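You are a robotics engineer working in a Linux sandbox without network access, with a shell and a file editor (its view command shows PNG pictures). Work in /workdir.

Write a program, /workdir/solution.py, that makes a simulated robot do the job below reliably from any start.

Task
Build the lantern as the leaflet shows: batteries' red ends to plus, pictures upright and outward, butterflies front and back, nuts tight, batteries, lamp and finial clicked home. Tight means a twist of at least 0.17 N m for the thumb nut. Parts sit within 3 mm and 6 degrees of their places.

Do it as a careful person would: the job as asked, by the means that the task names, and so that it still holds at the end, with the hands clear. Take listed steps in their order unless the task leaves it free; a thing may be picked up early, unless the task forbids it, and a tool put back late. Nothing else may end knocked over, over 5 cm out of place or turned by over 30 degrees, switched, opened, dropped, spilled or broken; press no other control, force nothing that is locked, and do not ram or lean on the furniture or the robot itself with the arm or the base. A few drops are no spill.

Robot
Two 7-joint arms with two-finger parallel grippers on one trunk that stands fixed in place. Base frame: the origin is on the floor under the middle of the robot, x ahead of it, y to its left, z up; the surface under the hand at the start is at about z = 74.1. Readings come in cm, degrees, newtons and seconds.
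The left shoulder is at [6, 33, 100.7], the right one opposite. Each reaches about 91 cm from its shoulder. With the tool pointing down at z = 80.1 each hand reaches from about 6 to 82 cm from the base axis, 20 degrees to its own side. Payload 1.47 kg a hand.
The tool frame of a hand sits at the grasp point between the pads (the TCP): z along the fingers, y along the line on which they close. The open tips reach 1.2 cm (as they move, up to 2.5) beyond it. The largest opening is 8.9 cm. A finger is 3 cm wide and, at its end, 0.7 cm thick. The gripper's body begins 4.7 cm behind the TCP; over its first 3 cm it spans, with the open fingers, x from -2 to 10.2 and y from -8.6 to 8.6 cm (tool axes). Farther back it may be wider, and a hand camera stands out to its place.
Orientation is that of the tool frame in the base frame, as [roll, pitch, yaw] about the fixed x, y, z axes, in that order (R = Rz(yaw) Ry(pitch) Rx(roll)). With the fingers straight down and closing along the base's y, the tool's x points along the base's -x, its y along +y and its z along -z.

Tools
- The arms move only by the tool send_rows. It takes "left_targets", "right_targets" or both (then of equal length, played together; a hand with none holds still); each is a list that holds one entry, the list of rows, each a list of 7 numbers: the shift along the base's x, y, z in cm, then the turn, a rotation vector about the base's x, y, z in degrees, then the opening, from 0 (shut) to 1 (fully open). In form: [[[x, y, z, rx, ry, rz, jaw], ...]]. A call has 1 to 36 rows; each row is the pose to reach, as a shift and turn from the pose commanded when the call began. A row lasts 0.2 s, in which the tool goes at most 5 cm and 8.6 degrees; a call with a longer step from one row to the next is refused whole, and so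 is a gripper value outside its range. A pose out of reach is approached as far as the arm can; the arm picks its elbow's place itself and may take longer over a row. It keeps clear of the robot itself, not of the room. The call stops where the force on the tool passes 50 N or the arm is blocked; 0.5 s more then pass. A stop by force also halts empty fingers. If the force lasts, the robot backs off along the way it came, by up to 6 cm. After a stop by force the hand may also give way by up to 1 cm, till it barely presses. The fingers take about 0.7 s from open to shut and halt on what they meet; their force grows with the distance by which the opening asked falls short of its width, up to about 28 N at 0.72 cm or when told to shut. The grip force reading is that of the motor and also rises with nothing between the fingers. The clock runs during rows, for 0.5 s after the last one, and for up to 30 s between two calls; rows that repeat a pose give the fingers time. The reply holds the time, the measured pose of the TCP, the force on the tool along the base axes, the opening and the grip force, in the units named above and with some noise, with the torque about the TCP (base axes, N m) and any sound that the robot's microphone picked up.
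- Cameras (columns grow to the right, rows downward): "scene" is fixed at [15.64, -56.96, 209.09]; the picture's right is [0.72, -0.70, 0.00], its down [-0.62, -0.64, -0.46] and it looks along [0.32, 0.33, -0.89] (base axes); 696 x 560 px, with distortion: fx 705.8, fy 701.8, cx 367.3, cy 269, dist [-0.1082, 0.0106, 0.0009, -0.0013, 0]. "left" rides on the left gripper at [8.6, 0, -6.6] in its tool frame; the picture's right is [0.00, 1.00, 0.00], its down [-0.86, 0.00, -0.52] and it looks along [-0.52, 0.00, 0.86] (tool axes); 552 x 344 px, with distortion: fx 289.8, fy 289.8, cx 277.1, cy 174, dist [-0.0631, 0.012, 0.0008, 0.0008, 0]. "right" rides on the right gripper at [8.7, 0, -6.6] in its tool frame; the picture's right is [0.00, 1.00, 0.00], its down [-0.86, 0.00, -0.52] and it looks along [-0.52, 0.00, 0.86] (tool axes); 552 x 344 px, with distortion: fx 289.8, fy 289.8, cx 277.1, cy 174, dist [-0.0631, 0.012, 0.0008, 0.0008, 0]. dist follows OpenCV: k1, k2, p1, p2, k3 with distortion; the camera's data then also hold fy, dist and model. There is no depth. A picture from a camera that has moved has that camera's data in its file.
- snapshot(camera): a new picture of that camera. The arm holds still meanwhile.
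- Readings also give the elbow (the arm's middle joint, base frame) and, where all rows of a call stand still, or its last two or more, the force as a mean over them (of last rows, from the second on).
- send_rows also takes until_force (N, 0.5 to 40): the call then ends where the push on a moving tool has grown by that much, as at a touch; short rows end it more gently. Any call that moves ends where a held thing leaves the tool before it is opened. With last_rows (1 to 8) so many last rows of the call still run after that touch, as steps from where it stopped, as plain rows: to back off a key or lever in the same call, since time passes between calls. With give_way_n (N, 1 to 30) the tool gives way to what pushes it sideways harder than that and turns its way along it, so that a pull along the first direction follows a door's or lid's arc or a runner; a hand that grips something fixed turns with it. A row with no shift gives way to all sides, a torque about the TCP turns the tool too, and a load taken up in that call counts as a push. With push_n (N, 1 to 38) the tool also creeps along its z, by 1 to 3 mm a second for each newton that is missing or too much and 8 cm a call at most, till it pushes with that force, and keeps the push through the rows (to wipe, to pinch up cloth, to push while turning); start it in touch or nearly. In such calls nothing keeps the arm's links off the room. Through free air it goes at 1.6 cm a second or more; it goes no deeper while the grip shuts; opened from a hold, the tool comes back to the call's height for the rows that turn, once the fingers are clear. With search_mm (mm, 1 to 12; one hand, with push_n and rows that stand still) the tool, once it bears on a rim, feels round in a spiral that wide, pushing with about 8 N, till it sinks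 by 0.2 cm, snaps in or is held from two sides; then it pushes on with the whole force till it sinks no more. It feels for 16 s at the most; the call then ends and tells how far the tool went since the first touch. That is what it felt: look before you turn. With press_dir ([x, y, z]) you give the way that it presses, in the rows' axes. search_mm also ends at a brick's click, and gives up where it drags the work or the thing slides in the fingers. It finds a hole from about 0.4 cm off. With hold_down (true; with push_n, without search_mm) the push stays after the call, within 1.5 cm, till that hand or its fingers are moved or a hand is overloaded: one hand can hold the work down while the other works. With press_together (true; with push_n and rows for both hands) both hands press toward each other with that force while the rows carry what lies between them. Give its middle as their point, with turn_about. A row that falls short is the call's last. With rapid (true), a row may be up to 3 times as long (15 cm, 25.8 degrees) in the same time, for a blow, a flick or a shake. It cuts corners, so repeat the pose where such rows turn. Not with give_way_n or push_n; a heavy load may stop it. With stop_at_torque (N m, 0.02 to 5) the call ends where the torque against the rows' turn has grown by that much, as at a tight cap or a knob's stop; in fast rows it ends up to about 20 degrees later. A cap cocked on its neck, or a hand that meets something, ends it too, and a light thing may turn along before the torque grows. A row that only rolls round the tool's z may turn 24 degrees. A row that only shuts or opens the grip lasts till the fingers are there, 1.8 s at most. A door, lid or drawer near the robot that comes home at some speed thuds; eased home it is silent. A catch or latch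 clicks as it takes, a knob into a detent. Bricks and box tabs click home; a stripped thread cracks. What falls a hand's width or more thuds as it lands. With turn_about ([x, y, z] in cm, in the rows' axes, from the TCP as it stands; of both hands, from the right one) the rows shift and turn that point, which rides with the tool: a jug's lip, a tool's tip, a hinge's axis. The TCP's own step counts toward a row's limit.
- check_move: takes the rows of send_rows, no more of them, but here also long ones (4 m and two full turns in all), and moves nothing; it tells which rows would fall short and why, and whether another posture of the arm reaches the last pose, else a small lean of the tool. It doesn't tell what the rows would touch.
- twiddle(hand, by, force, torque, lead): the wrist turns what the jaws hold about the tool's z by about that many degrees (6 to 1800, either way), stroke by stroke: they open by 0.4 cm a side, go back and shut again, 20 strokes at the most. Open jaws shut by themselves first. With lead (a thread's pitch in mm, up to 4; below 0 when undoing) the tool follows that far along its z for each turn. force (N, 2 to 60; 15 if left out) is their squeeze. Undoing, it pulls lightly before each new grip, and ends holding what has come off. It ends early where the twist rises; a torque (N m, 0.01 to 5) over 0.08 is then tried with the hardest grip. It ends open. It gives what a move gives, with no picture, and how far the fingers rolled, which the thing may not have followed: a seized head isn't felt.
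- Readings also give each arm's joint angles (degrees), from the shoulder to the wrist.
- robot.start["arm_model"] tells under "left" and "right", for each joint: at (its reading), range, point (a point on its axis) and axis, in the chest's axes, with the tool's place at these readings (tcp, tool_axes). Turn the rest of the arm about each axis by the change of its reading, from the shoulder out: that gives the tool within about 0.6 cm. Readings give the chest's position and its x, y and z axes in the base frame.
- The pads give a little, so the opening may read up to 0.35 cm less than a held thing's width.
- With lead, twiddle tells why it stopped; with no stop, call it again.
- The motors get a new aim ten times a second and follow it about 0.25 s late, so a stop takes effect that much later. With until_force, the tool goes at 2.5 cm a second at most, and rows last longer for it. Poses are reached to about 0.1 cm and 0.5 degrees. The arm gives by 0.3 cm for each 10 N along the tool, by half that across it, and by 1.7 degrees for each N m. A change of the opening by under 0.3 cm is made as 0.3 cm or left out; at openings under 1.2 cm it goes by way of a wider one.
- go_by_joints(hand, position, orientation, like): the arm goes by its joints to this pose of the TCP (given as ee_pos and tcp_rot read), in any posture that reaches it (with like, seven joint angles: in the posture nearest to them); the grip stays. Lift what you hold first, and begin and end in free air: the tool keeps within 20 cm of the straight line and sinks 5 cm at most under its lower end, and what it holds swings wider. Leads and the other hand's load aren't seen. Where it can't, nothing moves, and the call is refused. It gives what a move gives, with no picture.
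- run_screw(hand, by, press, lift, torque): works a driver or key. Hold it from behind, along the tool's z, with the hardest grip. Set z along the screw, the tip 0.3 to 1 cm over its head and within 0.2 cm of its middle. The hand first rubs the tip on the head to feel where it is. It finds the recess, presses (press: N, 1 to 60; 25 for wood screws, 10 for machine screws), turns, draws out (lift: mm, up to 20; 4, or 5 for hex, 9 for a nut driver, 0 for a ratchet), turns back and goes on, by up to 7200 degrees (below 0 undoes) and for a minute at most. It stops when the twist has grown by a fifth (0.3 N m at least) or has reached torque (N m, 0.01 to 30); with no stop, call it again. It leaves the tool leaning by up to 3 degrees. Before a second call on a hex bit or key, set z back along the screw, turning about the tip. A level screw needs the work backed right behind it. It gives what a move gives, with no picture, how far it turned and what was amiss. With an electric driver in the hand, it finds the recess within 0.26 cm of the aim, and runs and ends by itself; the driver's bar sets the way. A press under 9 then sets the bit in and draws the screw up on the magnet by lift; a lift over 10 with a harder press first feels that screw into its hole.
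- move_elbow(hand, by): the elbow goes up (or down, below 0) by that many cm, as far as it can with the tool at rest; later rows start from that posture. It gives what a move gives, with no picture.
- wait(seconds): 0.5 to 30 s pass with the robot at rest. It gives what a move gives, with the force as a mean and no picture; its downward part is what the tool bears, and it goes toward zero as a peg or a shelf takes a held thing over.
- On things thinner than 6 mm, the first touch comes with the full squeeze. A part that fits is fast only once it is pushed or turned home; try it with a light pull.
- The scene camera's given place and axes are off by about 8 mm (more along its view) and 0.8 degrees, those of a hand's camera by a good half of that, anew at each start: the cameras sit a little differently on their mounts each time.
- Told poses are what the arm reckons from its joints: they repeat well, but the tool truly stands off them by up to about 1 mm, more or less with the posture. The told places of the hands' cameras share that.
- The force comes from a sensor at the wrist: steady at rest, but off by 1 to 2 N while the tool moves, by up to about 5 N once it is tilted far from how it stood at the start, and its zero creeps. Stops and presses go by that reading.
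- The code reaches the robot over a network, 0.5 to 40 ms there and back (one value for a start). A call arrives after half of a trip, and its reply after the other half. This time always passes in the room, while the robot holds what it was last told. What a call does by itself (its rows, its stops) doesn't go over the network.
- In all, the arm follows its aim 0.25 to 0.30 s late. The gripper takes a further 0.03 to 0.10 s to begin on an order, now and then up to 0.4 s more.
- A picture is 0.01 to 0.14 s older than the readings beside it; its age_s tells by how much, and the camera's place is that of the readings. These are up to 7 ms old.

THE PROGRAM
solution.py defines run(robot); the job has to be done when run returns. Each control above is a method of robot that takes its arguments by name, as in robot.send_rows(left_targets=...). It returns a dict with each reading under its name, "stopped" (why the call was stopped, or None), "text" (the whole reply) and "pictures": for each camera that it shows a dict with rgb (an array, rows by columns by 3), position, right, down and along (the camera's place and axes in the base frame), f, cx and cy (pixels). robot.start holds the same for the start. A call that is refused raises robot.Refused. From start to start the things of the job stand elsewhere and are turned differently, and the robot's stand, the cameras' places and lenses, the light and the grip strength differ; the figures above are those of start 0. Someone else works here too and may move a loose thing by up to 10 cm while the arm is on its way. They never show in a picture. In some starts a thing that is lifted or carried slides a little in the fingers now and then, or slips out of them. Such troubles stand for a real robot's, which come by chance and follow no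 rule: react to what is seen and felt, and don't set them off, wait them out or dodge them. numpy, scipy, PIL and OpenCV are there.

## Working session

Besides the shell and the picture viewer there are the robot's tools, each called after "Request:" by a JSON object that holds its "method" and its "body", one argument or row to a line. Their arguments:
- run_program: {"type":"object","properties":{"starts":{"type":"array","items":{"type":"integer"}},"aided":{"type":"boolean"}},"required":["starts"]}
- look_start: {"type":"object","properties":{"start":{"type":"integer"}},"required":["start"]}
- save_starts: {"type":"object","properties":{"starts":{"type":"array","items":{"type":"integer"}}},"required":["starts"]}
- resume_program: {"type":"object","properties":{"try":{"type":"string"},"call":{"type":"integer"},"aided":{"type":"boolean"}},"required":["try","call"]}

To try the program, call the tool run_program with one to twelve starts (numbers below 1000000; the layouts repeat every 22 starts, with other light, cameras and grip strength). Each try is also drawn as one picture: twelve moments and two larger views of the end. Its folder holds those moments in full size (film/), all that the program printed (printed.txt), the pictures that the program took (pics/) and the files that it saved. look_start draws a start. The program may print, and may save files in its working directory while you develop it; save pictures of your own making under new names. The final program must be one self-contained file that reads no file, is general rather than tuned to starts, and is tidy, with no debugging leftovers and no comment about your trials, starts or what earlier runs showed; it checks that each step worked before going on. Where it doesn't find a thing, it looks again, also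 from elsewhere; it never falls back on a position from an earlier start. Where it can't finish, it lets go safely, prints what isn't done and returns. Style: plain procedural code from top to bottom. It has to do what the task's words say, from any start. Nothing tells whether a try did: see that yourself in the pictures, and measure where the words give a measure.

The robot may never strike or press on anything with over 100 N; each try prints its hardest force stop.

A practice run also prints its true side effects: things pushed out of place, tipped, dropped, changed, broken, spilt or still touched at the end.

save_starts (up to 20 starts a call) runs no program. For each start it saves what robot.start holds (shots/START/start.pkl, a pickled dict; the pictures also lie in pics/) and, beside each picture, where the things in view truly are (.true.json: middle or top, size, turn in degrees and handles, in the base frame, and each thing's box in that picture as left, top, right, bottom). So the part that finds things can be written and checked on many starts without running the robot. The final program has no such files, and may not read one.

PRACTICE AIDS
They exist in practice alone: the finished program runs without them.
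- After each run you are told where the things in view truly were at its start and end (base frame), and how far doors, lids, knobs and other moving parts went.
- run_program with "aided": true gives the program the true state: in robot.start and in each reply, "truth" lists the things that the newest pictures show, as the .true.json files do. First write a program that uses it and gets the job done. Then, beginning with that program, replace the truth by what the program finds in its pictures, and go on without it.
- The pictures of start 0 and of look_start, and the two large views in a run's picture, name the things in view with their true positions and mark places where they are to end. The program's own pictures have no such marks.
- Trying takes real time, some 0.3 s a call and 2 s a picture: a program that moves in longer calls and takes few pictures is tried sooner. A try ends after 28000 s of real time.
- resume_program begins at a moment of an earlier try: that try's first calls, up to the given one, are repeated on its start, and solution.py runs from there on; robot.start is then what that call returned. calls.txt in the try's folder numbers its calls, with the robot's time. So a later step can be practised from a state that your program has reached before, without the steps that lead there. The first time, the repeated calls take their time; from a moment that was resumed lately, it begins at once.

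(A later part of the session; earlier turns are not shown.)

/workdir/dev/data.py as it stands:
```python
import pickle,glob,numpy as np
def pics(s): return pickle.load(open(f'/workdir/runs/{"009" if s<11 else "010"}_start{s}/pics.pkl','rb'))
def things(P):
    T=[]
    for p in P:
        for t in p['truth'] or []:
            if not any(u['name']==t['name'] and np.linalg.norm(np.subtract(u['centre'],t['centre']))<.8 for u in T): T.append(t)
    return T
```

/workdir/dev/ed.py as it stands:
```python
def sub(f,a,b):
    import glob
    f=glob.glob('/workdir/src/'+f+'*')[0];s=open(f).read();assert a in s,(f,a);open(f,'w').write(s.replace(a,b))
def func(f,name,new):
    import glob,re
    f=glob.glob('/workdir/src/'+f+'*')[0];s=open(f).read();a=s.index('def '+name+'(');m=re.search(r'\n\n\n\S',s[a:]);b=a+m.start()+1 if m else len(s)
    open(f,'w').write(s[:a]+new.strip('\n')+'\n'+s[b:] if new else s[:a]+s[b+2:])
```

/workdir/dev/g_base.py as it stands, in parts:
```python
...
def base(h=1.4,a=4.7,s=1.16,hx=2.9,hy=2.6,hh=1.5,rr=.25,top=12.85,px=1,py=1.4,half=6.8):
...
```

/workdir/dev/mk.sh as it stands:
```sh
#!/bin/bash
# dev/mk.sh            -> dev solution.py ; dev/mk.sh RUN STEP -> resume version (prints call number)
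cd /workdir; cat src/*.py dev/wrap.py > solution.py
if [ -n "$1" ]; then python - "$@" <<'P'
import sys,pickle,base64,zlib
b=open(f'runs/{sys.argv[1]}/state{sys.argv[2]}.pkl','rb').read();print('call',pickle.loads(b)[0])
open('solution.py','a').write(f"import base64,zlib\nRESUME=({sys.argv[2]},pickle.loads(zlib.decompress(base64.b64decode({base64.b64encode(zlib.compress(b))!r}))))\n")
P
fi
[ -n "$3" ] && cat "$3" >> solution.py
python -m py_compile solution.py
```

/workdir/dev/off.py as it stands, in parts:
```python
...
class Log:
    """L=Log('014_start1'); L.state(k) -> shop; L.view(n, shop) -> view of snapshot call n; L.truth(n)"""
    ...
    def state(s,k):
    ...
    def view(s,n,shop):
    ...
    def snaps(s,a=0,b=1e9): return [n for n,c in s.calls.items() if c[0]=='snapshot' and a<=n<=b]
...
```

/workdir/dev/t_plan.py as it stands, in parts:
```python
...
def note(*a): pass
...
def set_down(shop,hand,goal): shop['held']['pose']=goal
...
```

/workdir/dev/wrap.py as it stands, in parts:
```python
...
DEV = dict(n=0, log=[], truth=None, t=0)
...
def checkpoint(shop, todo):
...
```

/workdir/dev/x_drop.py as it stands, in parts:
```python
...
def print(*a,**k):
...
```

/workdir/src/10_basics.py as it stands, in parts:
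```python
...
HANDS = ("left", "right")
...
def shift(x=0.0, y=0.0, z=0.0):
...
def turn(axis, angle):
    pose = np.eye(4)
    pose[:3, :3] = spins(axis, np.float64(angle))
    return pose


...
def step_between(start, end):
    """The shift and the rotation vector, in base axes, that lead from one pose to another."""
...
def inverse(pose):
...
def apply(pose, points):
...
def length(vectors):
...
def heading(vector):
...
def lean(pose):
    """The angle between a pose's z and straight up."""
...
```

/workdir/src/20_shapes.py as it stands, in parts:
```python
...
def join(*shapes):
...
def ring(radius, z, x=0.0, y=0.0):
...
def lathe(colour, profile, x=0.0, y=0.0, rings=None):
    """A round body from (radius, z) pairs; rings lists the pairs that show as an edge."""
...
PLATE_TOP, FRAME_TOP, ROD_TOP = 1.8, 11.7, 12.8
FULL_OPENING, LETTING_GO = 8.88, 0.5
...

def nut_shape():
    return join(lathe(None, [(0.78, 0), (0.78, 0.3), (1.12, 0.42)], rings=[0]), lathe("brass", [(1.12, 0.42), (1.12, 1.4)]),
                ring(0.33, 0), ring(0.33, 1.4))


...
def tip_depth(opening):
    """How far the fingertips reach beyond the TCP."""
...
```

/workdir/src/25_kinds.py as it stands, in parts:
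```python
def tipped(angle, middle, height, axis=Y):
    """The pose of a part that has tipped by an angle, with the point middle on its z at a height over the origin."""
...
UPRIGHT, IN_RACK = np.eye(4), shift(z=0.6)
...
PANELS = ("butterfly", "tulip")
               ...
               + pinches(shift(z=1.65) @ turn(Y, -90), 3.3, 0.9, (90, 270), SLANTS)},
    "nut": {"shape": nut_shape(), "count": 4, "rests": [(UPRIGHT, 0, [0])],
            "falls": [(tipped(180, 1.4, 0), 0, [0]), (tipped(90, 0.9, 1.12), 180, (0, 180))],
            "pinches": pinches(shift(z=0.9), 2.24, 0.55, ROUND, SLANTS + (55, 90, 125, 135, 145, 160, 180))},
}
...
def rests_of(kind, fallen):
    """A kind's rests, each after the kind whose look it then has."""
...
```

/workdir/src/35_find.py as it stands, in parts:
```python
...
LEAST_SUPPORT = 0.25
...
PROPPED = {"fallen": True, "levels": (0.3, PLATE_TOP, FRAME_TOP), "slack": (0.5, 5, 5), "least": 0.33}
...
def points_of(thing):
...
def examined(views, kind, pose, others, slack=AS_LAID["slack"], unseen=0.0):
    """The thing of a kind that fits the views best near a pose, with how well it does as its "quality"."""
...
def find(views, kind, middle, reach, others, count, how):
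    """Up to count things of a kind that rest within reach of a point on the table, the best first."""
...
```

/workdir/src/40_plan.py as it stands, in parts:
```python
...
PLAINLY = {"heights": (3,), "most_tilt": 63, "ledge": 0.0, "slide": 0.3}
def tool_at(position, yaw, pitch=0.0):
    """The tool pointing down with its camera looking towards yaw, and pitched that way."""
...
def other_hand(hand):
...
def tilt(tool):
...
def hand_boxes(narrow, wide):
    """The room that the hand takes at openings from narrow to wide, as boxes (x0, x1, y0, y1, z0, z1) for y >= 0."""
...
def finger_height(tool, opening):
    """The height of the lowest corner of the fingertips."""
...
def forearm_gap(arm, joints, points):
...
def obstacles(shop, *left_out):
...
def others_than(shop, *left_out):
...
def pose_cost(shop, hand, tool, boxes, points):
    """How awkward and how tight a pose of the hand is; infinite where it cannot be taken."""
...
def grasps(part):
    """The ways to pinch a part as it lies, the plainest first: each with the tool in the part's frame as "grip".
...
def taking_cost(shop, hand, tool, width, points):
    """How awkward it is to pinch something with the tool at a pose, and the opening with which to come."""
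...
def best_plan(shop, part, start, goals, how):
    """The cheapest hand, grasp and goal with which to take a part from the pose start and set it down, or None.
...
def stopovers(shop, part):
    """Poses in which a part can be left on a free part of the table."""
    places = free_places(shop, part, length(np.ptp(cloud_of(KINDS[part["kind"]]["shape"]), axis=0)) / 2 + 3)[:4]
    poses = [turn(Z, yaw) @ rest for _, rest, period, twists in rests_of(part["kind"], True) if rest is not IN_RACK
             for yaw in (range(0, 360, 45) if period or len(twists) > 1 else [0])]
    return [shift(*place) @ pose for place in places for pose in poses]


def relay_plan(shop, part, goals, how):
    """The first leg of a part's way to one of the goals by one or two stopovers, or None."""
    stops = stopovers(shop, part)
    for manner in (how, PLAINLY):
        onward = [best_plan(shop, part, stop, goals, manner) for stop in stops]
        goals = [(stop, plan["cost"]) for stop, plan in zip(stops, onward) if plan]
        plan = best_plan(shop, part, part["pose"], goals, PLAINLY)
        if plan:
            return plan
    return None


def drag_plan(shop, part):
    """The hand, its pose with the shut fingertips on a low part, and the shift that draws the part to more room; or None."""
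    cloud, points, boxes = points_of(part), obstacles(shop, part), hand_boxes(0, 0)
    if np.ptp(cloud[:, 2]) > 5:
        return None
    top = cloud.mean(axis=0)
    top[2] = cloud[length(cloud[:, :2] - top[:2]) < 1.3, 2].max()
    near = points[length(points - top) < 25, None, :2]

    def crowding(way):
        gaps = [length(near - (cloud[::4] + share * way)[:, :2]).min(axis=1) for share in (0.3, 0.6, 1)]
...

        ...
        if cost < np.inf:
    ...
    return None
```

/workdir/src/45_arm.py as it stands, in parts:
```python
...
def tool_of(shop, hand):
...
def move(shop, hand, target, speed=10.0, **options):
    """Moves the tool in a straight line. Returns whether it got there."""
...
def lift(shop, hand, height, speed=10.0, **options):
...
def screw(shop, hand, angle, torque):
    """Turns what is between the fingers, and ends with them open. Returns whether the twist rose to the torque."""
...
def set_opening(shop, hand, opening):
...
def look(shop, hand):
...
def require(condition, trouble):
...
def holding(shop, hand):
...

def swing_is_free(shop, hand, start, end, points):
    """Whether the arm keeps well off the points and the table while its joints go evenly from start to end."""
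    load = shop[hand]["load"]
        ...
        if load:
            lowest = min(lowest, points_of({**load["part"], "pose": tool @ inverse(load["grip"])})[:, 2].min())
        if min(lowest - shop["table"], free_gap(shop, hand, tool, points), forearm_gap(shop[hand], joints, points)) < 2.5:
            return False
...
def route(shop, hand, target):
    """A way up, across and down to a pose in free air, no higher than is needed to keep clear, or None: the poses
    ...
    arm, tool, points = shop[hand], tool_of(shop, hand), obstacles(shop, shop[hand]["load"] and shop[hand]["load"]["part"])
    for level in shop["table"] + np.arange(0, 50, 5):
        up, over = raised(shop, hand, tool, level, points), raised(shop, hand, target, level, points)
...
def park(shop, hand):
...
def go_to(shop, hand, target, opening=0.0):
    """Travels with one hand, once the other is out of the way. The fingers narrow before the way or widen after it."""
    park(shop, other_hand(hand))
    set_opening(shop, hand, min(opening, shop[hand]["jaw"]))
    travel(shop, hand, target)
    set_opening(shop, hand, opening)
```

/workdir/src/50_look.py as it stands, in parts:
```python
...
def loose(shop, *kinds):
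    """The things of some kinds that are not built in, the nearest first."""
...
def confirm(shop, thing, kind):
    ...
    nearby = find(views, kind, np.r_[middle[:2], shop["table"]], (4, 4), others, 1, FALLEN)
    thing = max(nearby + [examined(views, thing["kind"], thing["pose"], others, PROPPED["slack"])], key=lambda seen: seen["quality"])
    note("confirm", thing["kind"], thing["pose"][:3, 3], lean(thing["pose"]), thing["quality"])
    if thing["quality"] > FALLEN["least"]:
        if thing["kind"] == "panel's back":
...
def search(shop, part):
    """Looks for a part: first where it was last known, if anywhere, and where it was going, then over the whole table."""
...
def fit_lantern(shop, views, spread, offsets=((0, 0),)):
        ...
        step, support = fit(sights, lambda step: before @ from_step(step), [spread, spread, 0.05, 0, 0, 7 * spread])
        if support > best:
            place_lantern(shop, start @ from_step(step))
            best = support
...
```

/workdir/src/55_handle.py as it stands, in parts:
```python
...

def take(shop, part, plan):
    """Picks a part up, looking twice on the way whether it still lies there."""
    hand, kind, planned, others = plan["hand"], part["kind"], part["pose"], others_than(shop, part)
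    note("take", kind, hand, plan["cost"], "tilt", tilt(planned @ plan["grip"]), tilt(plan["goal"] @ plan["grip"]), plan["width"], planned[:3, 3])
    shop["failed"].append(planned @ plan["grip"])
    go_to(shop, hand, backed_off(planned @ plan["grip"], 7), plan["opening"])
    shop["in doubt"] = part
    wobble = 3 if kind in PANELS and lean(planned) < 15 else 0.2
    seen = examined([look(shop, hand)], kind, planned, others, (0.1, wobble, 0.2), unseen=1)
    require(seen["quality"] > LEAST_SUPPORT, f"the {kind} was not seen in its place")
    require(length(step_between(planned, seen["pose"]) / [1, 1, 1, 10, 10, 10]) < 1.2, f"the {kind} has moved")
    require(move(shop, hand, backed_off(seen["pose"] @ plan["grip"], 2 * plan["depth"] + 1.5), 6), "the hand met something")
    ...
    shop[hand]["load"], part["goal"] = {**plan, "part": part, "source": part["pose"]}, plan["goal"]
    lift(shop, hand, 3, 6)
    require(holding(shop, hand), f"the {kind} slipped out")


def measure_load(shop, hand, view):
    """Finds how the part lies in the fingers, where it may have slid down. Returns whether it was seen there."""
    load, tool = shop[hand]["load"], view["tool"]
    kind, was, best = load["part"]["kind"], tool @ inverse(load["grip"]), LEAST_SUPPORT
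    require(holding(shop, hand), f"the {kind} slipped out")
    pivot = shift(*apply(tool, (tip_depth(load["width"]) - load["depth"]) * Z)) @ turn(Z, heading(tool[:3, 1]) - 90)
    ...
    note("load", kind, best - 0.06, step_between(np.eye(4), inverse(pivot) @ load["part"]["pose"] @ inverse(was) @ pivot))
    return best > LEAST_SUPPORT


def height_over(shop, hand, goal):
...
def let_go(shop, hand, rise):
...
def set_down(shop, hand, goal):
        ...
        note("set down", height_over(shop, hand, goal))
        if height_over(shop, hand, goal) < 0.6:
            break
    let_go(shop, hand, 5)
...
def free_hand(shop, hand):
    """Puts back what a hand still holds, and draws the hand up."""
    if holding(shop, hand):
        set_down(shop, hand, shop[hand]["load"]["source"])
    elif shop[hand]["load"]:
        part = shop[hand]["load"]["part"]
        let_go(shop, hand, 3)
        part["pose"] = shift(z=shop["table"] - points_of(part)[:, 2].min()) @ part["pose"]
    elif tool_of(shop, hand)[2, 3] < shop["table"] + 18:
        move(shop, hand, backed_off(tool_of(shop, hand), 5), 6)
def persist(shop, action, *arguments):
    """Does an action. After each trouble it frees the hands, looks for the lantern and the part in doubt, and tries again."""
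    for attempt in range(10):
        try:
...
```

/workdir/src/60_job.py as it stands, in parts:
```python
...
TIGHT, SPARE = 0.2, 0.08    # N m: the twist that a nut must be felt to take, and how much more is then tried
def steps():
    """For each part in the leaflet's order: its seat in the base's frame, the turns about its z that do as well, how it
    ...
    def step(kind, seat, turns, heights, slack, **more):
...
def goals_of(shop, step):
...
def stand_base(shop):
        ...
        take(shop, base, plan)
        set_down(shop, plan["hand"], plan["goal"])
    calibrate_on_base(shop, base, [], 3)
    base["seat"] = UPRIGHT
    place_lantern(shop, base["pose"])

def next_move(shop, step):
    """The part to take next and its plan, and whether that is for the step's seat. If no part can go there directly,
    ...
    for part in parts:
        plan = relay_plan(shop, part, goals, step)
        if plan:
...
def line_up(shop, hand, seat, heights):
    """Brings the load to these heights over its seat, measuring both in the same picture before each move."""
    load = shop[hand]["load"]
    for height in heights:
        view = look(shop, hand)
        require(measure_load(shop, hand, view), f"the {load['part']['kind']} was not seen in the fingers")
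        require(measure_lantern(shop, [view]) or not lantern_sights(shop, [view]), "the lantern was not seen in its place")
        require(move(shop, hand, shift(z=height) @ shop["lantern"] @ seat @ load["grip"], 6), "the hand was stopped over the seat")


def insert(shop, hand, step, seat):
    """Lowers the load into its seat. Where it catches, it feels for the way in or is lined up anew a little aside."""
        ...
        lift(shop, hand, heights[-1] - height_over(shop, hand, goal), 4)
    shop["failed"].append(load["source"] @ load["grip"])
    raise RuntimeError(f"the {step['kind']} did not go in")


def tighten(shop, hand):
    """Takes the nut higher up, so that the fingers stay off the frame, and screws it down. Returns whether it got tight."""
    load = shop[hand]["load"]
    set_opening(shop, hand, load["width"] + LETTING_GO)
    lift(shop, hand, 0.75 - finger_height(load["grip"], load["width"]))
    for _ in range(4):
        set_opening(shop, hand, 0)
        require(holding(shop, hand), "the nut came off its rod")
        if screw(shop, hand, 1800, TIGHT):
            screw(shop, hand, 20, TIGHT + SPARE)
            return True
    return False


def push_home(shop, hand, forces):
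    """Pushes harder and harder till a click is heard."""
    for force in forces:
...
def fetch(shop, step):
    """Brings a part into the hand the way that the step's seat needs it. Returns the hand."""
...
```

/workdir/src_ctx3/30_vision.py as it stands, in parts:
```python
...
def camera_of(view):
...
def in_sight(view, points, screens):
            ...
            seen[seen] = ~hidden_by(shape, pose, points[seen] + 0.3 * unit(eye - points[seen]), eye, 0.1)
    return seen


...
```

```bash
cd /workdir; cat > /tmp/e.py <<'E'
exec(open('/workdir/dev/ed.py').read())
func('20','nut_shape','''
def nut_shape():
    return join(lathe("brass", [(0.78, 0), (0.78, 0.3), (1.12, 0.42), (1.12, 1.4)], rings=[0, 2, 3]), ring(0.42, 0), ring(0.33, 1.4))
''')
sub('50','''    thing = max(nearby + [examined(views, thing["kind"], thing["pose"], others, PROPPED["slack"])], key=lambda seen: seen["quality"])
''','''    thing = max(nearby + [examined(views, thing["kind"], thing["pose"], others, PROPPED["slack"])],
                key=lambda seen: seen["quality"] - np.clip(shop["table"] - points_of(seen)[:, 2].min(), 0, 0.4) / 2)
''')
sub('40','''    poses = [turn(Z, yaw) @ rest for _, rest, period, twists in rests_of(part["kind"], True) if rest is not IN_RACK
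             for yaw in (range(0, 360, 45) if period or len(twists) > 1 else [0])]
    return [shift(*place) @ pose for place in places for pose in poses]
''','''    rests = [rest for _, rest, _, _ in rests_of(part["kind"], True) if rest is not IN_RACK]
    return [shift(*place) @ turn(Z, yaw) @ rest for place in places for rest in rests for yaw in range(0, 360, 45)]
''')
sub('40','''    """The hand, its pose with the shut fingertips on a low part, and the shift that draws the part to more room; or None."""
    cloud, points, boxes = points_of(part), obstacles(shop, part), hand_boxes(0, 0)
    if np.ptp(cloud[:, 2]) > 5:
        return None
    top = cloud.mean(axis=0)
    top[2] = cloud[length(cloud[:, :2] - top[:2]) < 1.3, 2].max()
''','''    """The hand, its pose with the shut fingertips on a part, and the shift that draws the part to more room.
    None if there is no way, or the part stands tall."""
    cloud, points, boxes = points_of(part), obstacles(shop, part), hand_boxes(0, 0)
    if np.ptp(cloud[:, 2]) > 5 and lean(part["pose"]) < 8:
        return None
    central = cloud[length((cloud - cloud.mean(axis=0))[:, :2]) < 1.3]
    top = np.r_[central[central[:, 2] > central[:, 2].max() - 1.5, :2].mean(axis=0), central[:, 2].max()]
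''')
sub('45','''def swing_is_free(shop, hand, start, end, points):
    """Whether the arm keeps well off the points and the table while its joints go evenly from start to end."""''','''def swing_is_free(shop, hand, start, end, points, margin):
    """Whether the arm keeps a margin from the points and the table while its joints go evenly from start to end."""''')
sub('45','forearm_gap(shop[hand], joints, points)) < 2.5:','forearm_gap(shop[hand], joints, points)) < margin:')
sub('45','''    for level in shop["table"] + np.arange(0, 50, 5):''','''    for margin, level in itertools.product((2.5, 1.5), shop["table"] + np.arange(0, 50, 5)):''')
sub('45','swing_is_free(shop, hand, start, end, points):\n            return','swing_is_free(shop, hand, start, end, points, margin):\n            return')
sub('45','''    """Travels with one hand, once the other is out of the way. The fingers narrow before the way or widen after it."""
    park(shop, other_hand(hand))
    set_opening(shop, hand, min(opening, shop[hand]["jaw"]))
''','''    """Travels with one hand, if need be by its parking place, once the other is out of the way.
    The fingers narrow before the way or widen after it."""
    park(shop, other_hand(hand))
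    set_opening(shop, hand, min(opening, shop[hand]["jaw"]))
    if not route(shop, hand, target):
        park(shop, hand)
''')
sub('55','''def take(shop, part, plan):
    """Picks a part up, looking twice on the way whether it still lies there."""''','''def close_on(shop, part, plan):
    """Closes the fingers on a part, looking twice on the way whether it still lies there."""''')
sub('55','''    lift(shop, hand, 3, 6)
    require(holding(shop, hand), f"the {kind} slipped out")


def measure_load(shop, hand, view):
    """Finds how the part lies in the fingers, where it may have slid down. Returns whether it was seen there."""''','''

def take(shop, part, plan):
    close_on(shop, part, plan)
    lift(shop, plan["hand"], 3, 6)
    require(holding(shop, plan["hand"]), f"the {part['kind']} slipped out")


def measure_load(shop, hand, view):
    """Finds how the part lies in the fingers, where it may have slid down. Returns whether it was seen there.
    A panel that is turned edge-on to the camera would fit any picture of its top edge, so such a pose tells nothing."""''')
sub('55','''    kind, was, best = load["part"]["kind"], tool @ inverse(load["grip"]), LEAST_SUPPORT
''','''    kind, was, best, seen = load["part"]["kind"], tool @ inverse(load["grip"]), LEAST_SUPPORT, False
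''')
sub('55','''        if support > best:
''','''        edge_on = kind in PANELS and abs((inverse(pose) @ camera_of(view))[1, 3]) < 0.45
        seen |= support > LEAST_SUPPORT
        if support > best and not edge_on:
''')
sub('55','    return best > LEAST_SUPPORT\n','    return seen\n')
sub('55','''    if holding(shop, hand):
        set_down(shop, hand, shop[hand]["load"]["source"])
    elif shop[hand]["load"]:
        part = shop[hand]["load"]["part"]
        let_go(shop, hand, 3)
        part["pose"] = shift(z=shop["table"] - points_of(part)[:, 2].min()) @ part["pose"]
''','''    load = shop[hand]["load"]
    if holding(shop, hand):
        shop["failed"].append(load["source"] @ load["grip"])
        set_down(shop, hand, load["source"])
    elif load:
        let_go(shop, hand, 3)
        load["part"]["pose"][2, 3] += shop["table"] - points_of(load["part"])[:, 2].min()
''')
sub('55','for attempt in range(10):','for attempt in range(15):')
sub('60','''    shop["failed"].append(load["source"] @ load["grip"])
''','')
func('60','tighten','''
def tighten(shop, hand):
    """Takes the nut anew, squarely and so high up that the fingers stay off the frame, and screws it down.
    Returns whether it got tight."""
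    load, tool = shop[hand]["load"], tool_of(shop, hand)
    rod, height = apply(tool @ inverse(load["grip"]), 0.5 * Z), shop["table"] + FRAME_TOP + 1.22 + tip_depth(load["width"])
    set_opening(shop, hand, load["width"] + LETTING_GO)
    move(shop, hand, tool_at([*rod[:2], height], heading(-tool[:3, 0])), 2)
    for _ in range(4):
        set_opening(shop, hand, 0)
        require(holding(shop, hand), "the fingers lost the nut")
        if screw(shop, hand, 1800, TIGHT):
            screw(shop, hand, 20, TIGHT + SPARE)
            return True
    return False
''')
func('60','put_in','''
def fasten(shop, hand, step):
    """Clicks the load home or screws it down if its step needs that, and lets it go."""
    if step["clicks"]:
        push_home(shop, hand, (12, 22, 30))
    fast = step["kind"] != "nut" or tighten(shop, hand)
    let_go(shop, hand, max(6, shop["table"] + ROD_TOP + 4 - tool_of(shop, hand)[2, 3]))
    require(fast, "the nut did not get tight")


def put_in(shop, step):
    """Puts a part into the step's seat, unless one was left in it. Returns the part and its pose on the base."""
    shop["clicked"], is_nut, goals = False, step["kind"] == "nut", goals_of(shop, step)
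    for part, (goal, _) in itertools.product(loose(shop, step["kind"]), goals):
        if np.all(np.abs(step_between(goal, part["pose"])) < [0.3, 0.3, 1.2 if step["clicks"] or is_nut else 0.2, 8, 8, 8]):
            if is_nut:
                plan = best_plan(shop, part, part["pose"], goals, step)
                require(plan, "the nut cannot be reached on its rod")
                close_on(shop, part, plan)
                fasten(shop, plan["hand"], step)
            return part, inverse(shop["lantern"]) @ goal
    hand = fetch(shop, step)
    part, seat = shop[hand]["load"]["part"], inverse(shop["lantern"]) @ shop[hand]["load"]["goal"]
    insert(shop, hand, step, seat)
    fasten(shop, hand, step)
    return part, seat
''')
E
python3 /tmp/e.py; cat > /tmp/a.py <<'E'
exec(open('/workdir/dev/off.py').read())
import re
# height at first twiddle relative to the table
H=[]
for r in sorted(glob.glob('/workdir/runs/025_*')):
    L=Log(os.path.basename(r));tb=L.state(3)['table']
    for n in re.findall(r'#(\d+) t\d+ in nut',L.txt):
        n=int(n)+3;c=L.calls[n];h='left' if 'left_targets' in c[1] else 'right';H.append(c[2][h+'_ee_pos'][2]-tb-FRAME_TOP-tip_depth(2.24))
print(np.sort(H))
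L=Log('025_start85');shop=L.state(16);step=steps()[16]
part=loose(shop,'nut')[0]
for pose in (part['pose'],shift(55,-18,shop['table'])@tipped(180,1.4,0)):
    part['pose']=pose
    for i in range(4):
        t=time.time();p,plan,d=next_move(shop,step);print(d,plan and (plan['hand'],round(plan['cost']),round(tilt(p['pose']@plan['grip'])),round(tilt(plan['goal']@plan['grip'])),plan['goal'][:3,3],round(lean(plan['goal']))),round(time.time()-t,1))
        if d or not plan: break
        part['pose']=plan['goal']
L=Log('025_start78');shop=L.state(10);step=steps()[10];part=loose(shop,'butterfly')[0]
V=[L.view(n,shop) for n in L.snaps(428,433)]
part['pose']=find(V,'butterfly',np.r_[36,6,shop['table']],(4,4),others_than(shop,part),1,PROPPED)[0]['pose']
p=drag_plan(shop,part);print(p and (p[0],p[1][:3,3],tilt(p[1]),p[2]))
E
python3 /tmp/a.py | sed 's/np.float64//g' | cut -c1-250
```

```text
Still running in the background as job /tmp/bash_jobs.1000/409947652b3e (pid 10301).
```

```bash
cd /workdir; cat /tmp/bash_jobs.1000/409947652b3e/stdout /tmp/bash_jobs.1000/409947652b3e/stderr | head; top -b -n1 | head -12; which py-spy
```

```text
[0.76 0.92 0.93 0.96 1.09 1.12 1.14 1.15 1.15 1.16 1.16 1.17 1.17 1.17 1.17 1.17 1.17 1.18 1.19 1.19 1.2  1.21 1.21 1.22 1.22 1.22 1.22 1.23 1.23 1.23 1.25 1.28 1.29 1.31 1.32 1.35 1.4  1.42]
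False None 286.3
False None 294.1
('right', array([37.48,  5.02, 84.14]), (0.0), array([-7.87,  7.87,  0.  ]))
top - 16:20:13 up 13:54,  0 users,  load average: 1.03, 0.90, 0.56
Tasks: 79 total, 1 running, 78 sleep, 0 d-sleep, 0 stopped, 0 zombie
%Cpu(s):  2.4 us,  0.0 sy,  0.0 ni, 97.6 id,  0.0 wa,  0.0 hi,  0.0 si,  0.0 st 
MiB Mem :   3984.7 total,   3512.9 free,    407.8 used,    317.1 buff/cache     
MiB Swap:      0.0 total,      0.0 free,      0.0 used.   3577.0 avail Mem 

  PID USER      PR  NI    VIRT    RES    SHR S  %CPU  %MEM     TIME+ COMMAND
    1 root      10 -10   66560  14352   9976 S   5.0   0.4   2:40.29 process_a+
    2 root      20   0       0      0      0 S   0.0   0.0   0:00.01 kthreadd
    3 root      20   0       0      0      0 S   0.0   0.0   0:00.00 pool_work+
    4 root       0 -20       0      0      0 I   0.0   0.0   0:00.00 kworker/R+
    5 root       0 -20       0      0      0 I   0.0   0.0   0:00.00 kworker/R+which: no py-spy in (/usr/local/sbin:/usr/local/bin:/usr/sbin:/usr/bin:/sbin:/bin)
```

```bash
cd /workdir; cat > /tmp/e.py <<'E'
exec(open('/workdir/dev/ed.py').read())
sub('40','''    rests = [rest for _, rest, _, _ in rests_of(part["kind"], True) if rest is not IN_RACK]
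    return [shift(*place) @ turn(Z, yaw) @ rest for place in places for rest in rests for yaw in range(0, 360, 45)]
''','''    poses = [turn(Z, yaw) @ rest for _, rest, period, twists in rests_of(part["kind"], True) if rest is not IN_RACK
             for yaw in (range(0, 360, 45) if period or len(twists) > 1 else [0])]
    return [shift(*place) @ pose for place in places for pose in poses]
''')
func('40','relay_plan','''
def relay_plan(shop, part, goals, how):
    """The first leg of a part's way to one of the goals by one or two stopovers, or None.
    A nut is too low for slanting fingers to bring it right down to the table."""
    stops, onto_table = stopovers(shop, part), {**PLAINLY, "slide": 1.1} if part["kind"] == "nut" else PLAINLY
    for manner in (how, onto_table):
        onward = [best_plan(shop, part, stop, goals, manner) for stop in stops]
        goals = [(stop, plan["cost"]) for stop, plan in zip(stops, onward) if plan]
        plan = best_plan(shop, part, part["pose"], goals, onto_table)
        if plan:
            return plan
    return None
''')
sub('55','''        if height_over(shop, hand, goal) < 0.6:
''','''        if min(height_over(shop, hand, goal), finger_height(tool_of(shop, hand), load["width"]) - shop["table"] + 0.3) < 0.6:
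''')
sub('60','''        set_down(shop, plan["hand"], plan["goal"])
    raise''','''        set_down(shop, plan["hand"], plan["goal"])
        if part["kind"] == "nut":
            search(shop, part)
    raise''')
sub('60','FRAME_TOP + 1.22','FRAME_TOP + 1.2')
E
python3 /tmp/e.py; sed -i '/^H=\[\]/,/^print(np.sort(H))/d' /tmp/a.py; timeout 500 python3 /tmp/a.py | sed 's/np.float64//g' | cut -c1-250; cat dev/wrap.py | head -60
```

```text
False None 40.0
False None 40.3
('right', array([37.48,  5.02, 84.14]), (0.0), array([-7.87,  7.87,  0.  ]))


# ---- development wrapper
import pickle, time, traceback, os
np.set_printoptions(precision=2, suppress=True, linewidth=220)
DEV = dict(n=0, log=[], truth=None, t=0)
def fmt(a):
    if isinstance(a, str): return a
    try: return str(np.round(np.array(a, float), 2).tolist()).replace(', ', ' ')
    except Exception: return str(a)
def trace(*a): print(*a, file=open('trace.txt', 'a'))
def note(*a): trace(f"#{DEV['n']} t{DEV['t']:.0f}", *map(fmt, a))
def checkpoint(shop, todo):
    note('=== STEP', len(steps()) - len(todo), todo[0]['kind'] if todo else 'end', 'cpu', time.process_time())
    pickle.dump((DEV['n'], {k: v for k, v in shop.items() if k not in ('robot', 'reply')}, {k: v for k, v in shop['reply'].items() if k != 'pictures'}), open(f'state{len(steps()) - len(todo)}.pkl', 'wb'))
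class Spy:
    def __init__(s, r): s.r = r; s.start = r.start; s.Refused = r.Refused
    def __getattr__(s, name):
        def call(**kw):
            try: r = getattr(s.r, name)(**kw)
            except s.Refused as e:
                DEV['log'].append((name, kw, str(e))); note('REFUSED', name, str(e)[:200]); raise
            DEV['n'] += 1; DEV['t'] = r.get('time_s', DEV['t']); q = dict(r)
            q['pictures'] = {c: {**p, 'rgb': cv2.imencode('.png', np.asarray(p['rgb']))[1]} for c, p in (r.get('pictures') or {}).items()}
            DEV['log'].append((name, kw, q))
            if name == 'snapshot': DEV['truth'] = r.get('truth')
            else:
                h = kw.get('hand') or ('left' if 'left_targets' in kw else 'right')
                extra = [l for l in r['text'].split('\n') if not l.startswith(('left_', 'right_', 'chest', 'time_s')) and 'joints allow' not in l]
                opts = {k: v for k, v in kw.items() if k not in ('hand', 'like', 'position', 'orientation') and not k.endswith('targets')}
                if h + '_ee_pos' in r: trace(f"   .{DEV['n']} {name[:4]} {h[0]}", opts or '', fmt(r[h + '_ee_pos']), 'F', fmt(r[h + '_force']), 'T', fmt(r[h + '_wrist_torque']), 'o', r[h + '_opening'], *extra)
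            return r
        return call
real_run = run
def run(robot):
    try:
        if RESUME:
            k, (n, shop, _) = RESUME; shop['robot'] = Spy(robot); shop['reply'] = _; DEV['n'] = n
            resumed(shop, k)
        else: real_run(Spy(robot))
    except Exception: trace(traceback.format_exc()[-1500:]); print(traceback.format_exc()[-150:])
    finally:
        pickle.dump(({k: v for k, v in robot.start.items() if k != 'pictures'}, DEV['log']), open('log.pkl', 'wb')); note('END cpu', time.process_time())
def resumed(shop, k): build(shop, steps()[k:])
RESUME = None
```

```bash
cd /workdir; grep -n "onto_table" src/40_plan.py | cut -c1-150; cat > /tmp/b.py <<'E'
exec(open('/workdir/dev/off.py').read())
L=Log('025_start85');shop=L.state(16);step=steps()[16]
part=loose(shop,'nut')[0];points=obstacles(shop,part);goal=shift(42,8,shop['table'])
beside = points[points[:, 2] > points_of(part)[:, 2].min() + 0.4]
for g in grasps(part):
    tool=goal@g['grip']
    if tilt(tool)>63: continue
    slide=shop['table']-finger_height(tool,2.24);boxes=hand_boxes(2.24,2.24+LETTING_GO)
    print(round(tilt(part['pose']@g['grip'])),round(tilt(tool)),'slide',round(slide,2),[(round(taking_cost(shop,h,part['pose']@g['grip'],2.24,beside)[0],1),round(pose_cost(shop,h,shift(z=slide)@tool,boxes,points),1)) for h in HANDS])
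E
timeout 300 python3 /tmp/b.py | sed 's/np.float64//g' | cut -c1-200
```

```text
186:    stops, onto_table = stopovers(shop, part), {**PLAINLY, "slide": 1.1} if part["kind"] == "nut" else PLAINLY
187:    for manner in (how, onto_table):
190:        plan = best_plan(shop, part, part["pose"], goals, onto_table)
35 55 slide 1.17 [(inf, inf), ((0.5), inf)]
35 55 slide 1.17 [(inf, inf), ((0.5), inf)]
45 45 slide 0.93 [(inf, inf), (inf, inf)]
45 45 slide 0.93 [(inf, inf), (inf, (1.2))]
55 35 slide 1.13 [(inf, (1.2)), (inf, (1.0))]
55 35 slide 1.13 [(inf, (1.1)), (inf, (1.0))]
```

```bash
cd /workdir; sed -i 's/{\*\*PLAINLY, "slide": 1.1}/{**PLAINLY, "slide": 1.4}/' src/40_plan.py; timeout 500 python3 /tmp/a.py | sed 's/np.float64//g' | cut -c1-250
```

```text
False ('right', 12, 35, 55, array([46.  , 14.  , 74.24]), 0) 11.9
True ('right', 3, 0, 0, array([ 35.44, -12.12,  85.89]), 0) 3.0
False None 49.3
('right', array([37.48,  5.02, 84.14]), (0.0), array([-7.87,  7.87,  0.  ]))
```

```bash
cd /workdir; sed -i 's/pinches(shift(z=0.9), 2.24, 0.55, ROUND/pinches(shift(z=0.8), 2.24, 0.45, ROUND/' src/25_kinds.py; timeout 500 python3 /tmp/a.py | sed 's/np.float64//g' | cut -c1-250
cat > dev/x_flip.py <<'E'
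def tr(shop,part):
    T=sorted([t for t in DEV['truth'] or [] if 'nut' in t['name']],key=lambda t:length(t['centre']-points_of(part).mean(0)))[:1]
    return [[*t['centre'],t['tilt']] for t in T]
real_confirm=confirm
def confirm(shop,thing,kind):
    real_confirm(shop,thing,kind);note('  truth',*tr(shop,thing))
def upset(shop):
    for _ in range(6):
        part=shop['things'][-1]
        if lean(part['pose'])>160: return
        goals=[(s,0) for s in stopovers(shop,part) if lean(s)>170];how={**PLAINLY,'slide':1.9}
        plan=best_plan(shop,part,part['pose'],goals,how) or relay_plan(shop,part,goals,how)
        if not plan: raise LookupError('no upset plan')
        take(shop,part,plan);set_down(shop,plan['hand'],plan['goal']);search(shop,part)
def right(shop,step):
    hand=fetch(shop,step);load=shop[hand]['load'];look(shop,hand);note('IN HAND',*tr(shop,{**load['part'],'pose':tool_of(shop,hand)}));set_down(shop,hand,load['source'])
real_loose=loose
def loose(shop,*kinds):
    return [t for t in real_loose(shop,*kinds) if not t.get('hidden')]
def build(shop,todo):
    nuts=loose(shop,'nut');part=nuts[0]
    for n in nuts[1:]: n['hidden']=True
    shop['things']=others_than(shop,part)+[part];checkpoint(shop,todo)
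    persist(shop,upset);note('=== UPSET',lean(shop['things'][-1]['pose']));checkpoint(shop,todo[1:])
    persist(shop,right,todo[13]);note('=== RIGHTED')
E
dev/mk.sh "" "" dev/x_flip.py
```

```text
False ('right', 12, 35, 55, array([46.  , 14.  , 74.24]), 0) 13.2
True ('right', 3, 0, 0, array([ 35.44, -12.12,  85.89]), 0) 3.9
False ('right', 23, 35, 56, array([34.9 , 10.  , 75.36]), 90) 19.3
False ('right', 13, 35, 55, array([46.  , 14.  , 74.24]), 0) 13.9
True ('right', 3, 0, 0, array([ 35.44, -12.12,  85.89]), 0) 3.4
('right', array([37.48,  5.02, 84.14]), (0.0), array([-7.87,  7.87,  0.  ]))
```

Request:
{"method": "run_program", "body": {
  "starts": [77,79,80,81,83,86],
  "aided": true
}}

```text
start 77: the program ran to its end; ended at 593 s after 386 calls; force stops 0; side effects: none; picture: runs/026_start77/film.png
truly, at the start (base frame, cm): lantern base middle [58.6, -5.8, 80.4], turned -96.0 degrees; amber shade middle [57.0, -28.8, 76.6], turned -102.0 degrees; grooved post middle [49.4, 12.9, 78.6], turned -100.0 degrees; grooved post middle [58.2, 20.1, 78.6], turned -100.0 degrees; grooved post middle [67.6, 23.0, 78.6], turned -69.0 degrees; grooved post middle [55.8, 28.2, 78.6], turned -81.0 degrees; butterfly panel middle [70.6, 4.2, 79.0], turned -102.0 degrees; tulip panel middle [72.8, 14.6, 79.0], turned -102.0 degrees; butterfly panel middle [79.3, 13.2, 79.0], turned -102.0 degrees; tulip panel middle [77.0, 2.8, 79.0], turned -102.0 degrees; top frame middle [73.8, -15.0, 74.5], turned -83.0 degrees; lantern roof middle [67.4, -39.9, 76.6], turned -82.0 degrees; battery middle [76.8, 30.7, 74.7], turned -138.0 degrees; battery middle [62.9, 20.4, 74.7], turned -92.0 degrees; lamp unit middle [38.1, -8.7, 76.4], turned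 -110.0 degrees; thumb nut middle [54.8, -23.7, 74.7], turned 138.0 degrees
truly, at the end (base frame, cm): lantern base middle [36.0, 8.0, 80.4], turned -90.0 degrees; amber shade middle [57.0, -28.8, 76.6], turned -102.0 degrees; grooved post middle [49.4, 12.9, 78.6], turned -100.0 degrees; grooved post middle [58.2, 20.1, 78.6], turned -100.0 degrees; grooved post middle [67.6, 23.0, 78.6], turned -69.0 degrees; grooved post middle [55.8, 28.2, 78.6], turned -81.0 degrees; butterfly panel middle [70.6, 4.2, 79.0], turned -102.0 degrees; tulip panel middle [72.8, 14.6, 79.0], turned -102.0 degrees; butterfly panel middle [79.3, 13.2, 79.0], turned -102.0 degrees; tulip panel middle [77.0, 2.8, 79.0], turned -102.0 degrees; top frame middle [73.8, -15.0, 74.5], turned -83.0 degrees; lantern roof middle [67.4, -39.9, 76.6], turned -82.0 degrees; battery middle [76.8, 30.7, 74.7], turned -138.0 degrees; battery middle [62.9, 20.4, 74.7], turned -92.0 degrees; lamp unit middle [38.1, -8.7, 76.4], turned -110.0 degrees; thumb nut middle [57.8, -6.0, 74.7], turned 45.0 degrees
The lantern is built.

start 79: the program ran to its end; ended at 1187 s after 713 calls; force stops 0; side effects: none; picture: runs/026_start79/film.png
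truly, at the start (base frame, cm): lantern base middle [61.1, -5.6, 80.7], turned 1.0 degrees; amber shade middle [50.0, -8.7, 76.9], turned -44.0 degrees; grooved post middle [66.0, 14.4, 78.9], turned -82.0 degrees; grooved post middle [53.1, 13.2, 78.9], turned -123.0 degrees; grooved post middle [61.7, 15.8, 78.9], turned -57.0 degrees; grooved post middle [53.1, 22.7, 78.9], turned -54.0 degrees; butterfly panel middle [72.0, -4.6, 79.2], turned -89.0 degrees; tulip panel middle [71.8, 6.0, 79.2], turned -89.0 degrees; butterfly panel middle [78.4, 6.1, 79.2], turned -89.0 degrees; tulip panel middle [78.6, -4.5, 79.2], turned -89.0 degrees; top frame middle [76.3, -20.4, 74.8], turned -77.0 degrees; lantern roof middle [79.7, -35.2, 76.8], turned -86.0 degrees; battery middle [66.3, 21.9, 75.0], turned 21.0 degrees; battery middle [56.6, -21.7, 75.0], turned 146.0 degrees; lamp unit middle [44.2, 4.9, 76.7], turned 161.0 degrees; thumb nut middle [48.8, -22.1, 75.0], turned 144.0 degrees
truly, at the end (base frame, cm): lantern base middle [32.1, 18.0, 80.7], turned 1.0 degrees; amber shade middle [50.0, -8.7, 76.9], turned -44.0 degrees; grooved post middle [66.0, 14.4, 78.9], turned -82.0 degrees; grooved post middle [53.1, 13.2, 78.9], turned -123.0 degrees; grooved post middle [61.7, 15.8, 78.9], turned -57.0 degrees; grooved post middle [53.1, 22.7, 78.9], turned -54.0 degrees; butterfly panel middle [72.0, -4.6, 79.2], turned -89.0 degrees; tulip panel middle [71.8, 6.0, 79.2], turned -89.0 degrees; butterfly panel middle [78.4, 6.1, 79.2], turned -89.0 degrees; tulip panel middle [78.6, -4.5, 79.2], turned -89.0 degrees; top frame middle [76.3, -20.4, 74.8], turned -77.0 degrees; lantern roof middle [79.7, -35.2, 76.8], turned -86.0 degrees; battery middle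 [66.3, 21.9, 75.0], turned 21.0 degrees; battery middle [56.6, -21.7, 75.0], turned 146.0 degrees; lamp unit middle [44.2, 4.9, 76.7], turned 161.0 degrees; thumb nut middle [39.9, -13.9, 75.0], turned -15.0 degrees
The lantern is built.

start 80: the program ran to its end; ended at 5695 s after 1988 calls; force stops 0; side effects: none; picture: runs/026_start80/film.png
truly, at the start (base frame, cm): lantern base middle [52.7, -3.2, 79.5], turned 104.0 degrees; amber shade middle [63.3, -38.6, 75.7], turned 136.0 degrees; grooved post middle [53.6, 20.6, 77.7], turned -79.0 degrees; grooved post middle [51.8, 28.4, 77.7], turned -119.0 degrees; grooved post middle [64.4, 26.2, 77.7], turned -56.0 degrees; grooved post middle [60.1, 29.6, 77.7], turned -81.0 degrees; butterfly panel middle [71.3, 5.3, 78.0], turned -76.0 degrees; tulip panel middle [68.7, 15.5, 78.0], turned -76.0 degrees; butterfly panel middle [75.1, 17.2, 78.0], turned -76.0 degrees; tulip panel middle [77.7, 6.9, 78.0], turned -76.0 degrees; top frame middle [69.6, -12.9, 73.6], turned -100.0 degrees; lantern roof middle [76.1, -41.3, 75.6], turned 108.0 degrees; battery middle [49.8, -17.5, 73.8], turned 35.0 degrees; battery middle [62.7, 35.6, 73.8], turned -116.0 degrees; lamp unit middle [36.1, -21.7, 75.5], turned -135.0 degrees; thumb nut middle [66.6, -24.8, 73.8], turned -88.0 degrees
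truly, at the end (base frame, cm): lantern base middle [52.7, -3.2, 79.5], turned 104.0 degrees; amber shade middle [63.3, -38.6, 75.7], turned 136.0 degrees; grooved post middle [53.6, 20.6, 77.7], turned -79.0 degrees; grooved post middle [51.8, 28.4, 77.7], turned -119.0 degrees; grooved post middle [64.4, 26.2, 77.7], turned -56.0 degrees; grooved post middle [60.1, 29.6, 77.7], turned -81.0 degrees; butterfly panel middle [71.3, 5.3, 78.0], turned -76.0 degrees; tulip panel middle [68.7, 15.5, 78.0], turned -76.0 degrees; butterfly panel middle [75.1, 17.2, 78.0], turned -76.0 degrees; tulip panel middle [77.7, 6.9, 78.0], turned -76.0 degrees; top frame middle [69.6, -12.9, 73.6], turned -100.0 degrees; lantern roof middle [76.1, -41.3, 75.6], turned 108.0 degrees; battery middle [49.8, -17.5, 73.8], turned 35.0 degrees; battery middle [62.7, 35.6, 73.8], turned -116.0 degrees; lamp unit middle [35.1, -22.7, 75.5], turned -136.0 degrees; thumb nut middle [66.6, -24.8, 73.8], turned -88.0 degrees
Trying again, as the nut cannot be taken the way its seat needs.
Trying again, as the nut cannot be taken the way its seat needs.
Trying again, as the nut cannot be taken the way its seat needs.
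Trying again, as the nut cannot be taken the way its seat needs.
Trying again, as the nut cannot be taken the way its seat needs.
Trying again, as the nut cannot be taken the way its seat needs.
Trying again, as the nut cannot be taken the way its seat needs.
Trying again, as the nut cannot be taken the way its seat needs.
Trying again, as the nut cannot be taken the way its seat needs.
Trying again, as the nut cannot be taken the way its seat needs.
Trying again, as the nut cannot be taken the way its seat needs.
Trying again, as the nut cannot be taken the way its seat needs.
Trying again, as the nut cannot be taken the way its seat needs.
Trying again, as the nut cannot be taken the way its seat needs.
Trying again, as the nut cannot be taken the way its seat needs.
Giving up, as the nut cannot be taken the way its seat needs. Not built in: battery, battery, lamp, shade, post, post, post, post, butterfly, tulip, butterfly, tulip, frame, nut, nut, nut, nut, roof, finial.

start 81: the program ran to its end; ended at 490 s after 307 calls; force stops 0; side effects: none; picture: runs/026_start81/film.png
truly, at the start (base frame, cm): lantern base middle [59.2, 1.1, 81.3], turned -97.0 degrees; amber shade middle [47.0, 3.0, 77.5], turned 99.0 degrees; grooved post middle [43.9, 21.5, 79.5], turned -106.0 degrees; grooved post middle [49.2, 30.3, 79.5], turned -64.0 degrees; grooved post middle [56.5, 31.8, 79.5], turned -127.0 degrees; grooved post middle [57.6, 23.3, 79.5], turned -96.0 degrees; butterfly panel middle [70.9, 6.1, 79.8], turned -93.0 degrees; tulip panel middle [71.5, 16.7, 79.8], turned -93.0 degrees; butterfly panel middle [78.1, 16.3, 79.8], turned -93.0 degrees; tulip panel middle [77.5, 5.7, 79.8], turned -93.0 degrees; top frame middle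 [71.4, -17.7, 75.4], turned -2.0 degrees; lantern roof middle [70.2, -30.5, 77.4], turned -68.0 degrees; battery middle [76.3, 29.9, 75.6], turned 154.0 degrees; battery middle [65.5, 17.2, 75.6], turned 150.0 degrees; lamp unit middle [41.4, -12.6, 77.3], turned 127.0 degrees; thumb nut middle [57.4, -11.5, 75.6], turned -82.0 degrees
truly, at the end (base frame, cm): lantern base middle [34.0, 0.0, 81.3], turned -90.0 degrees; amber shade middle [47.0, 3.0, 77.5], turned 99.0 degrees; grooved post middle [43.9, 21.5, 79.5], turned -106.0 degrees; grooved post middle [49.2, 30.3, 79.5], turned -64.0 degrees; grooved post middle [56.5, 31.8, 79.5], turned -127.0 degrees; grooved post middle [57.6, 23.3, 79.5], turned -96.0 degrees; butterfly panel middle [70.9, 6.1, 79.8], turned -93.0 degrees; tulip panel middle [71.5, 16.7, 79.8], turned -93.0 degrees; butterfly panel middle [78.1, 16.3, 79.8], turned -93.0 degrees; tulip panel middle [77.5, 5.7, 79.8], turned -93.0 degrees; top frame middle [71.4, -17.7, 75.4], turned -2.0 degrees; lantern roof middle [70.2, -30.5, 77.4], turned -68.0 degrees; battery middle [76.3, 29.9, 75.6], turned 154.0 degrees; battery middle [65.5, 17.2, 75.6], turned 150.0 degrees; thumb nut middle [57.4, -11.5, 75.6], turned -82.0 degrees; thumb nut middle [55.9, -22.0, 75.6], turned -115.0 degrees
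The lantern is built.

start 83: the program ran to its end; ended at 544 s after 365 calls; force stops 0; side effects: none; picture: runs/026_start83/film.png
truly, at the start (base frame, cm): lantern base middle [59.2, -0.8, 80.8], turned -111.0 degrees; amber shade middle [53.7, -46.9, 77.0], turned 55.0 degrees; grooved post middle [62.9, 18.3, 79.0], turned -82.0 degrees; grooved post middle [54.2, 24.6, 79.0], turned -65.0 degrees; grooved post middle [57.5, 19.5, 79.0], turned -69.0 degrees; grooved post middle [66.4, 30.2, 79.0], turned -61.0 degrees; butterfly panel middle [72.2, 2.3, 79.3], turned -101.0 degrees; tulip panel middle [74.2, 12.7, 79.3], turned -101.0 degrees; butterfly panel middle [80.7, 11.5, 79.3], turned -101.0 degrees; tulip panel middle [78.7, 1.1, 79.3], turned -101.0 degrees; top frame middle [73.0, -19.5, 74.9], turned -97.0 degrees; lantern roof middle [68.7, -35.4, 76.9], turned -58.0 degrees; battery middle [40.3, -3.9, 75.1], turned 101.0 degrees; battery middle [71.4, -8.9, 75.1], turned -14.0 degrees; lamp unit middle [44.8, -30.7, 76.8], turned 98.0 degrees; thumb nut middle [54.5, -18.2, 75.1], turned 64.0 degrees
truly, at the end (base frame, cm): lantern base middle [43.9, 10.0, 80.8], turned -90.0 degrees; amber shade middle [53.7, -46.9, 77.0], turned 55.0 degrees; grooved post middle [62.9, 18.3, 79.0], turned -82.0 degrees; grooved post middle [54.2, 24.6, 79.0], turned -65.0 degrees; grooved post middle [57.5, 19.5, 79.0], turned -69.0 degrees; grooved post middle [66.4, 30.2, 79.0], turned -61.0 degrees; butterfly panel middle [72.2, 2.3, 79.3], turned -101.0 degrees; tulip panel middle [74.2, 12.7, 79.3], turned -101.0 degrees; butterfly panel middle [80.7, 11.5, 79.3], turned -101.0 degrees; tulip panel middle [78.7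, 1.1, 79.3], turned -101.0 degrees; top frame middle [73.0, -19.5, 74.9], turned -97.0 degrees; lantern roof middle [68.7, -35.4, 76.9], turned -58.0 degrees; battery middle [40.3, -3.9, 75.1], turned 101.0 degrees; battery middle [71.4, -8.9, 75.1], turned -14.0 degrees; lamp unit middle [44.8, -30.7, 76.8], turned 98.0 degrees; thumb nut middle [54.5, -18.2, 75.1], turned 64.0 degrees
Trying again, as the nut was not seen between the fingers.
The lantern is built.

start 86: the program ran to its end; ended at 401 s after 231 calls; force stops 0; side effects: none; picture: runs/026_start86/film.png
truly, at the start (base frame, cm): lantern base middle [55.2, -8.8, 80.3], turned 9.0 degrees; amber shade middle [63.0, -34.0, 76.5], turned -90.0 degrees; grooved post middle [61.8, 18.5, 78.5], turned -104.0 degrees; grooved post middle [55.5, 16.9, 78.5], turned -110.0 degrees; grooved post middle [58.4, 23.8, 78.5], turned -122.0 degrees; grooved post middle [70.3, 16.0, 78.5], turned -115.0 degrees; butterfly panel middle [70.3, -3.6, 78.8], turned -87.0 degrees; tulip panel middle [69.7, 7.0, 78.8], turned -87.0 degrees; butterfly panel middle [76.3, 7.4, 78.8], turned -87.0 degrees; tulip panel middle [76.9, -3.2, 78.8], turned -87.0 degrees; top frame middle [73.4, -21.8, 74.4], turned -97.0 degrees; lantern roof middle [62.1, -44.5, 76.4], turned -120.0 degrees; battery middle [75.0, 30.7, 74.6], turned -120.0 degrees; battery middle [48.6, 11.3, 74.6], turned -154.0 degrees; lamp unit middle [54.3, -31.7, 76.3], turned 159.0 degrees; thumb nut middle [51.5, -23.3, 74.6], turned -84.0 degrees
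truly, at the end (base frame, cm): lantern base middle [55.2, -8.8, 80.3], turned 9.0 degrees; amber shade middle [63.0, -34.0, 76.5], turned -90.0 degrees; grooved post middle [61.8, 18.5, 78.5], turned -104.0 degrees; grooved post middle [55.5, 16.9, 78.5], turned -110.0 degrees; grooved post middle [58.4, 23.8, 78.5], turned -122.0 degrees; grooved post middle [70.3, 16.0, 78.5], turned -115.0 degrees; butterfly panel middle [70.3, -3.6, 78.8], turned -87.0 degrees; tulip panel middle [69.7, 7.0, 78.8], turned -87.0 degrees; butterfly panel middle [76.3, 7.4, 78.8], turned -87.0 degrees; tulip panel middle [76.9, -3.2, 78.8], turned -87.0 degrees; top frame middle [73.4, -21.8, 74.4], turned -97.0 degrees; lantern roof middle [62.1, -44.5, 76.4], turned -120.0 degrees; battery middle [75.0, 30.7, 74.6], turned -120.0 degrees; battery middle [48.6, 11.3, 74.6], turned -154.0 degrees; lamp unit middle [54.3, -31.7, 76.3], turned 159.0 degrees; thumb nut middle [51.5, -23.3, 74.6], turned -84.0 degrees
Trying again, as the hand was stopped on its way up.
The lantern is built.
```

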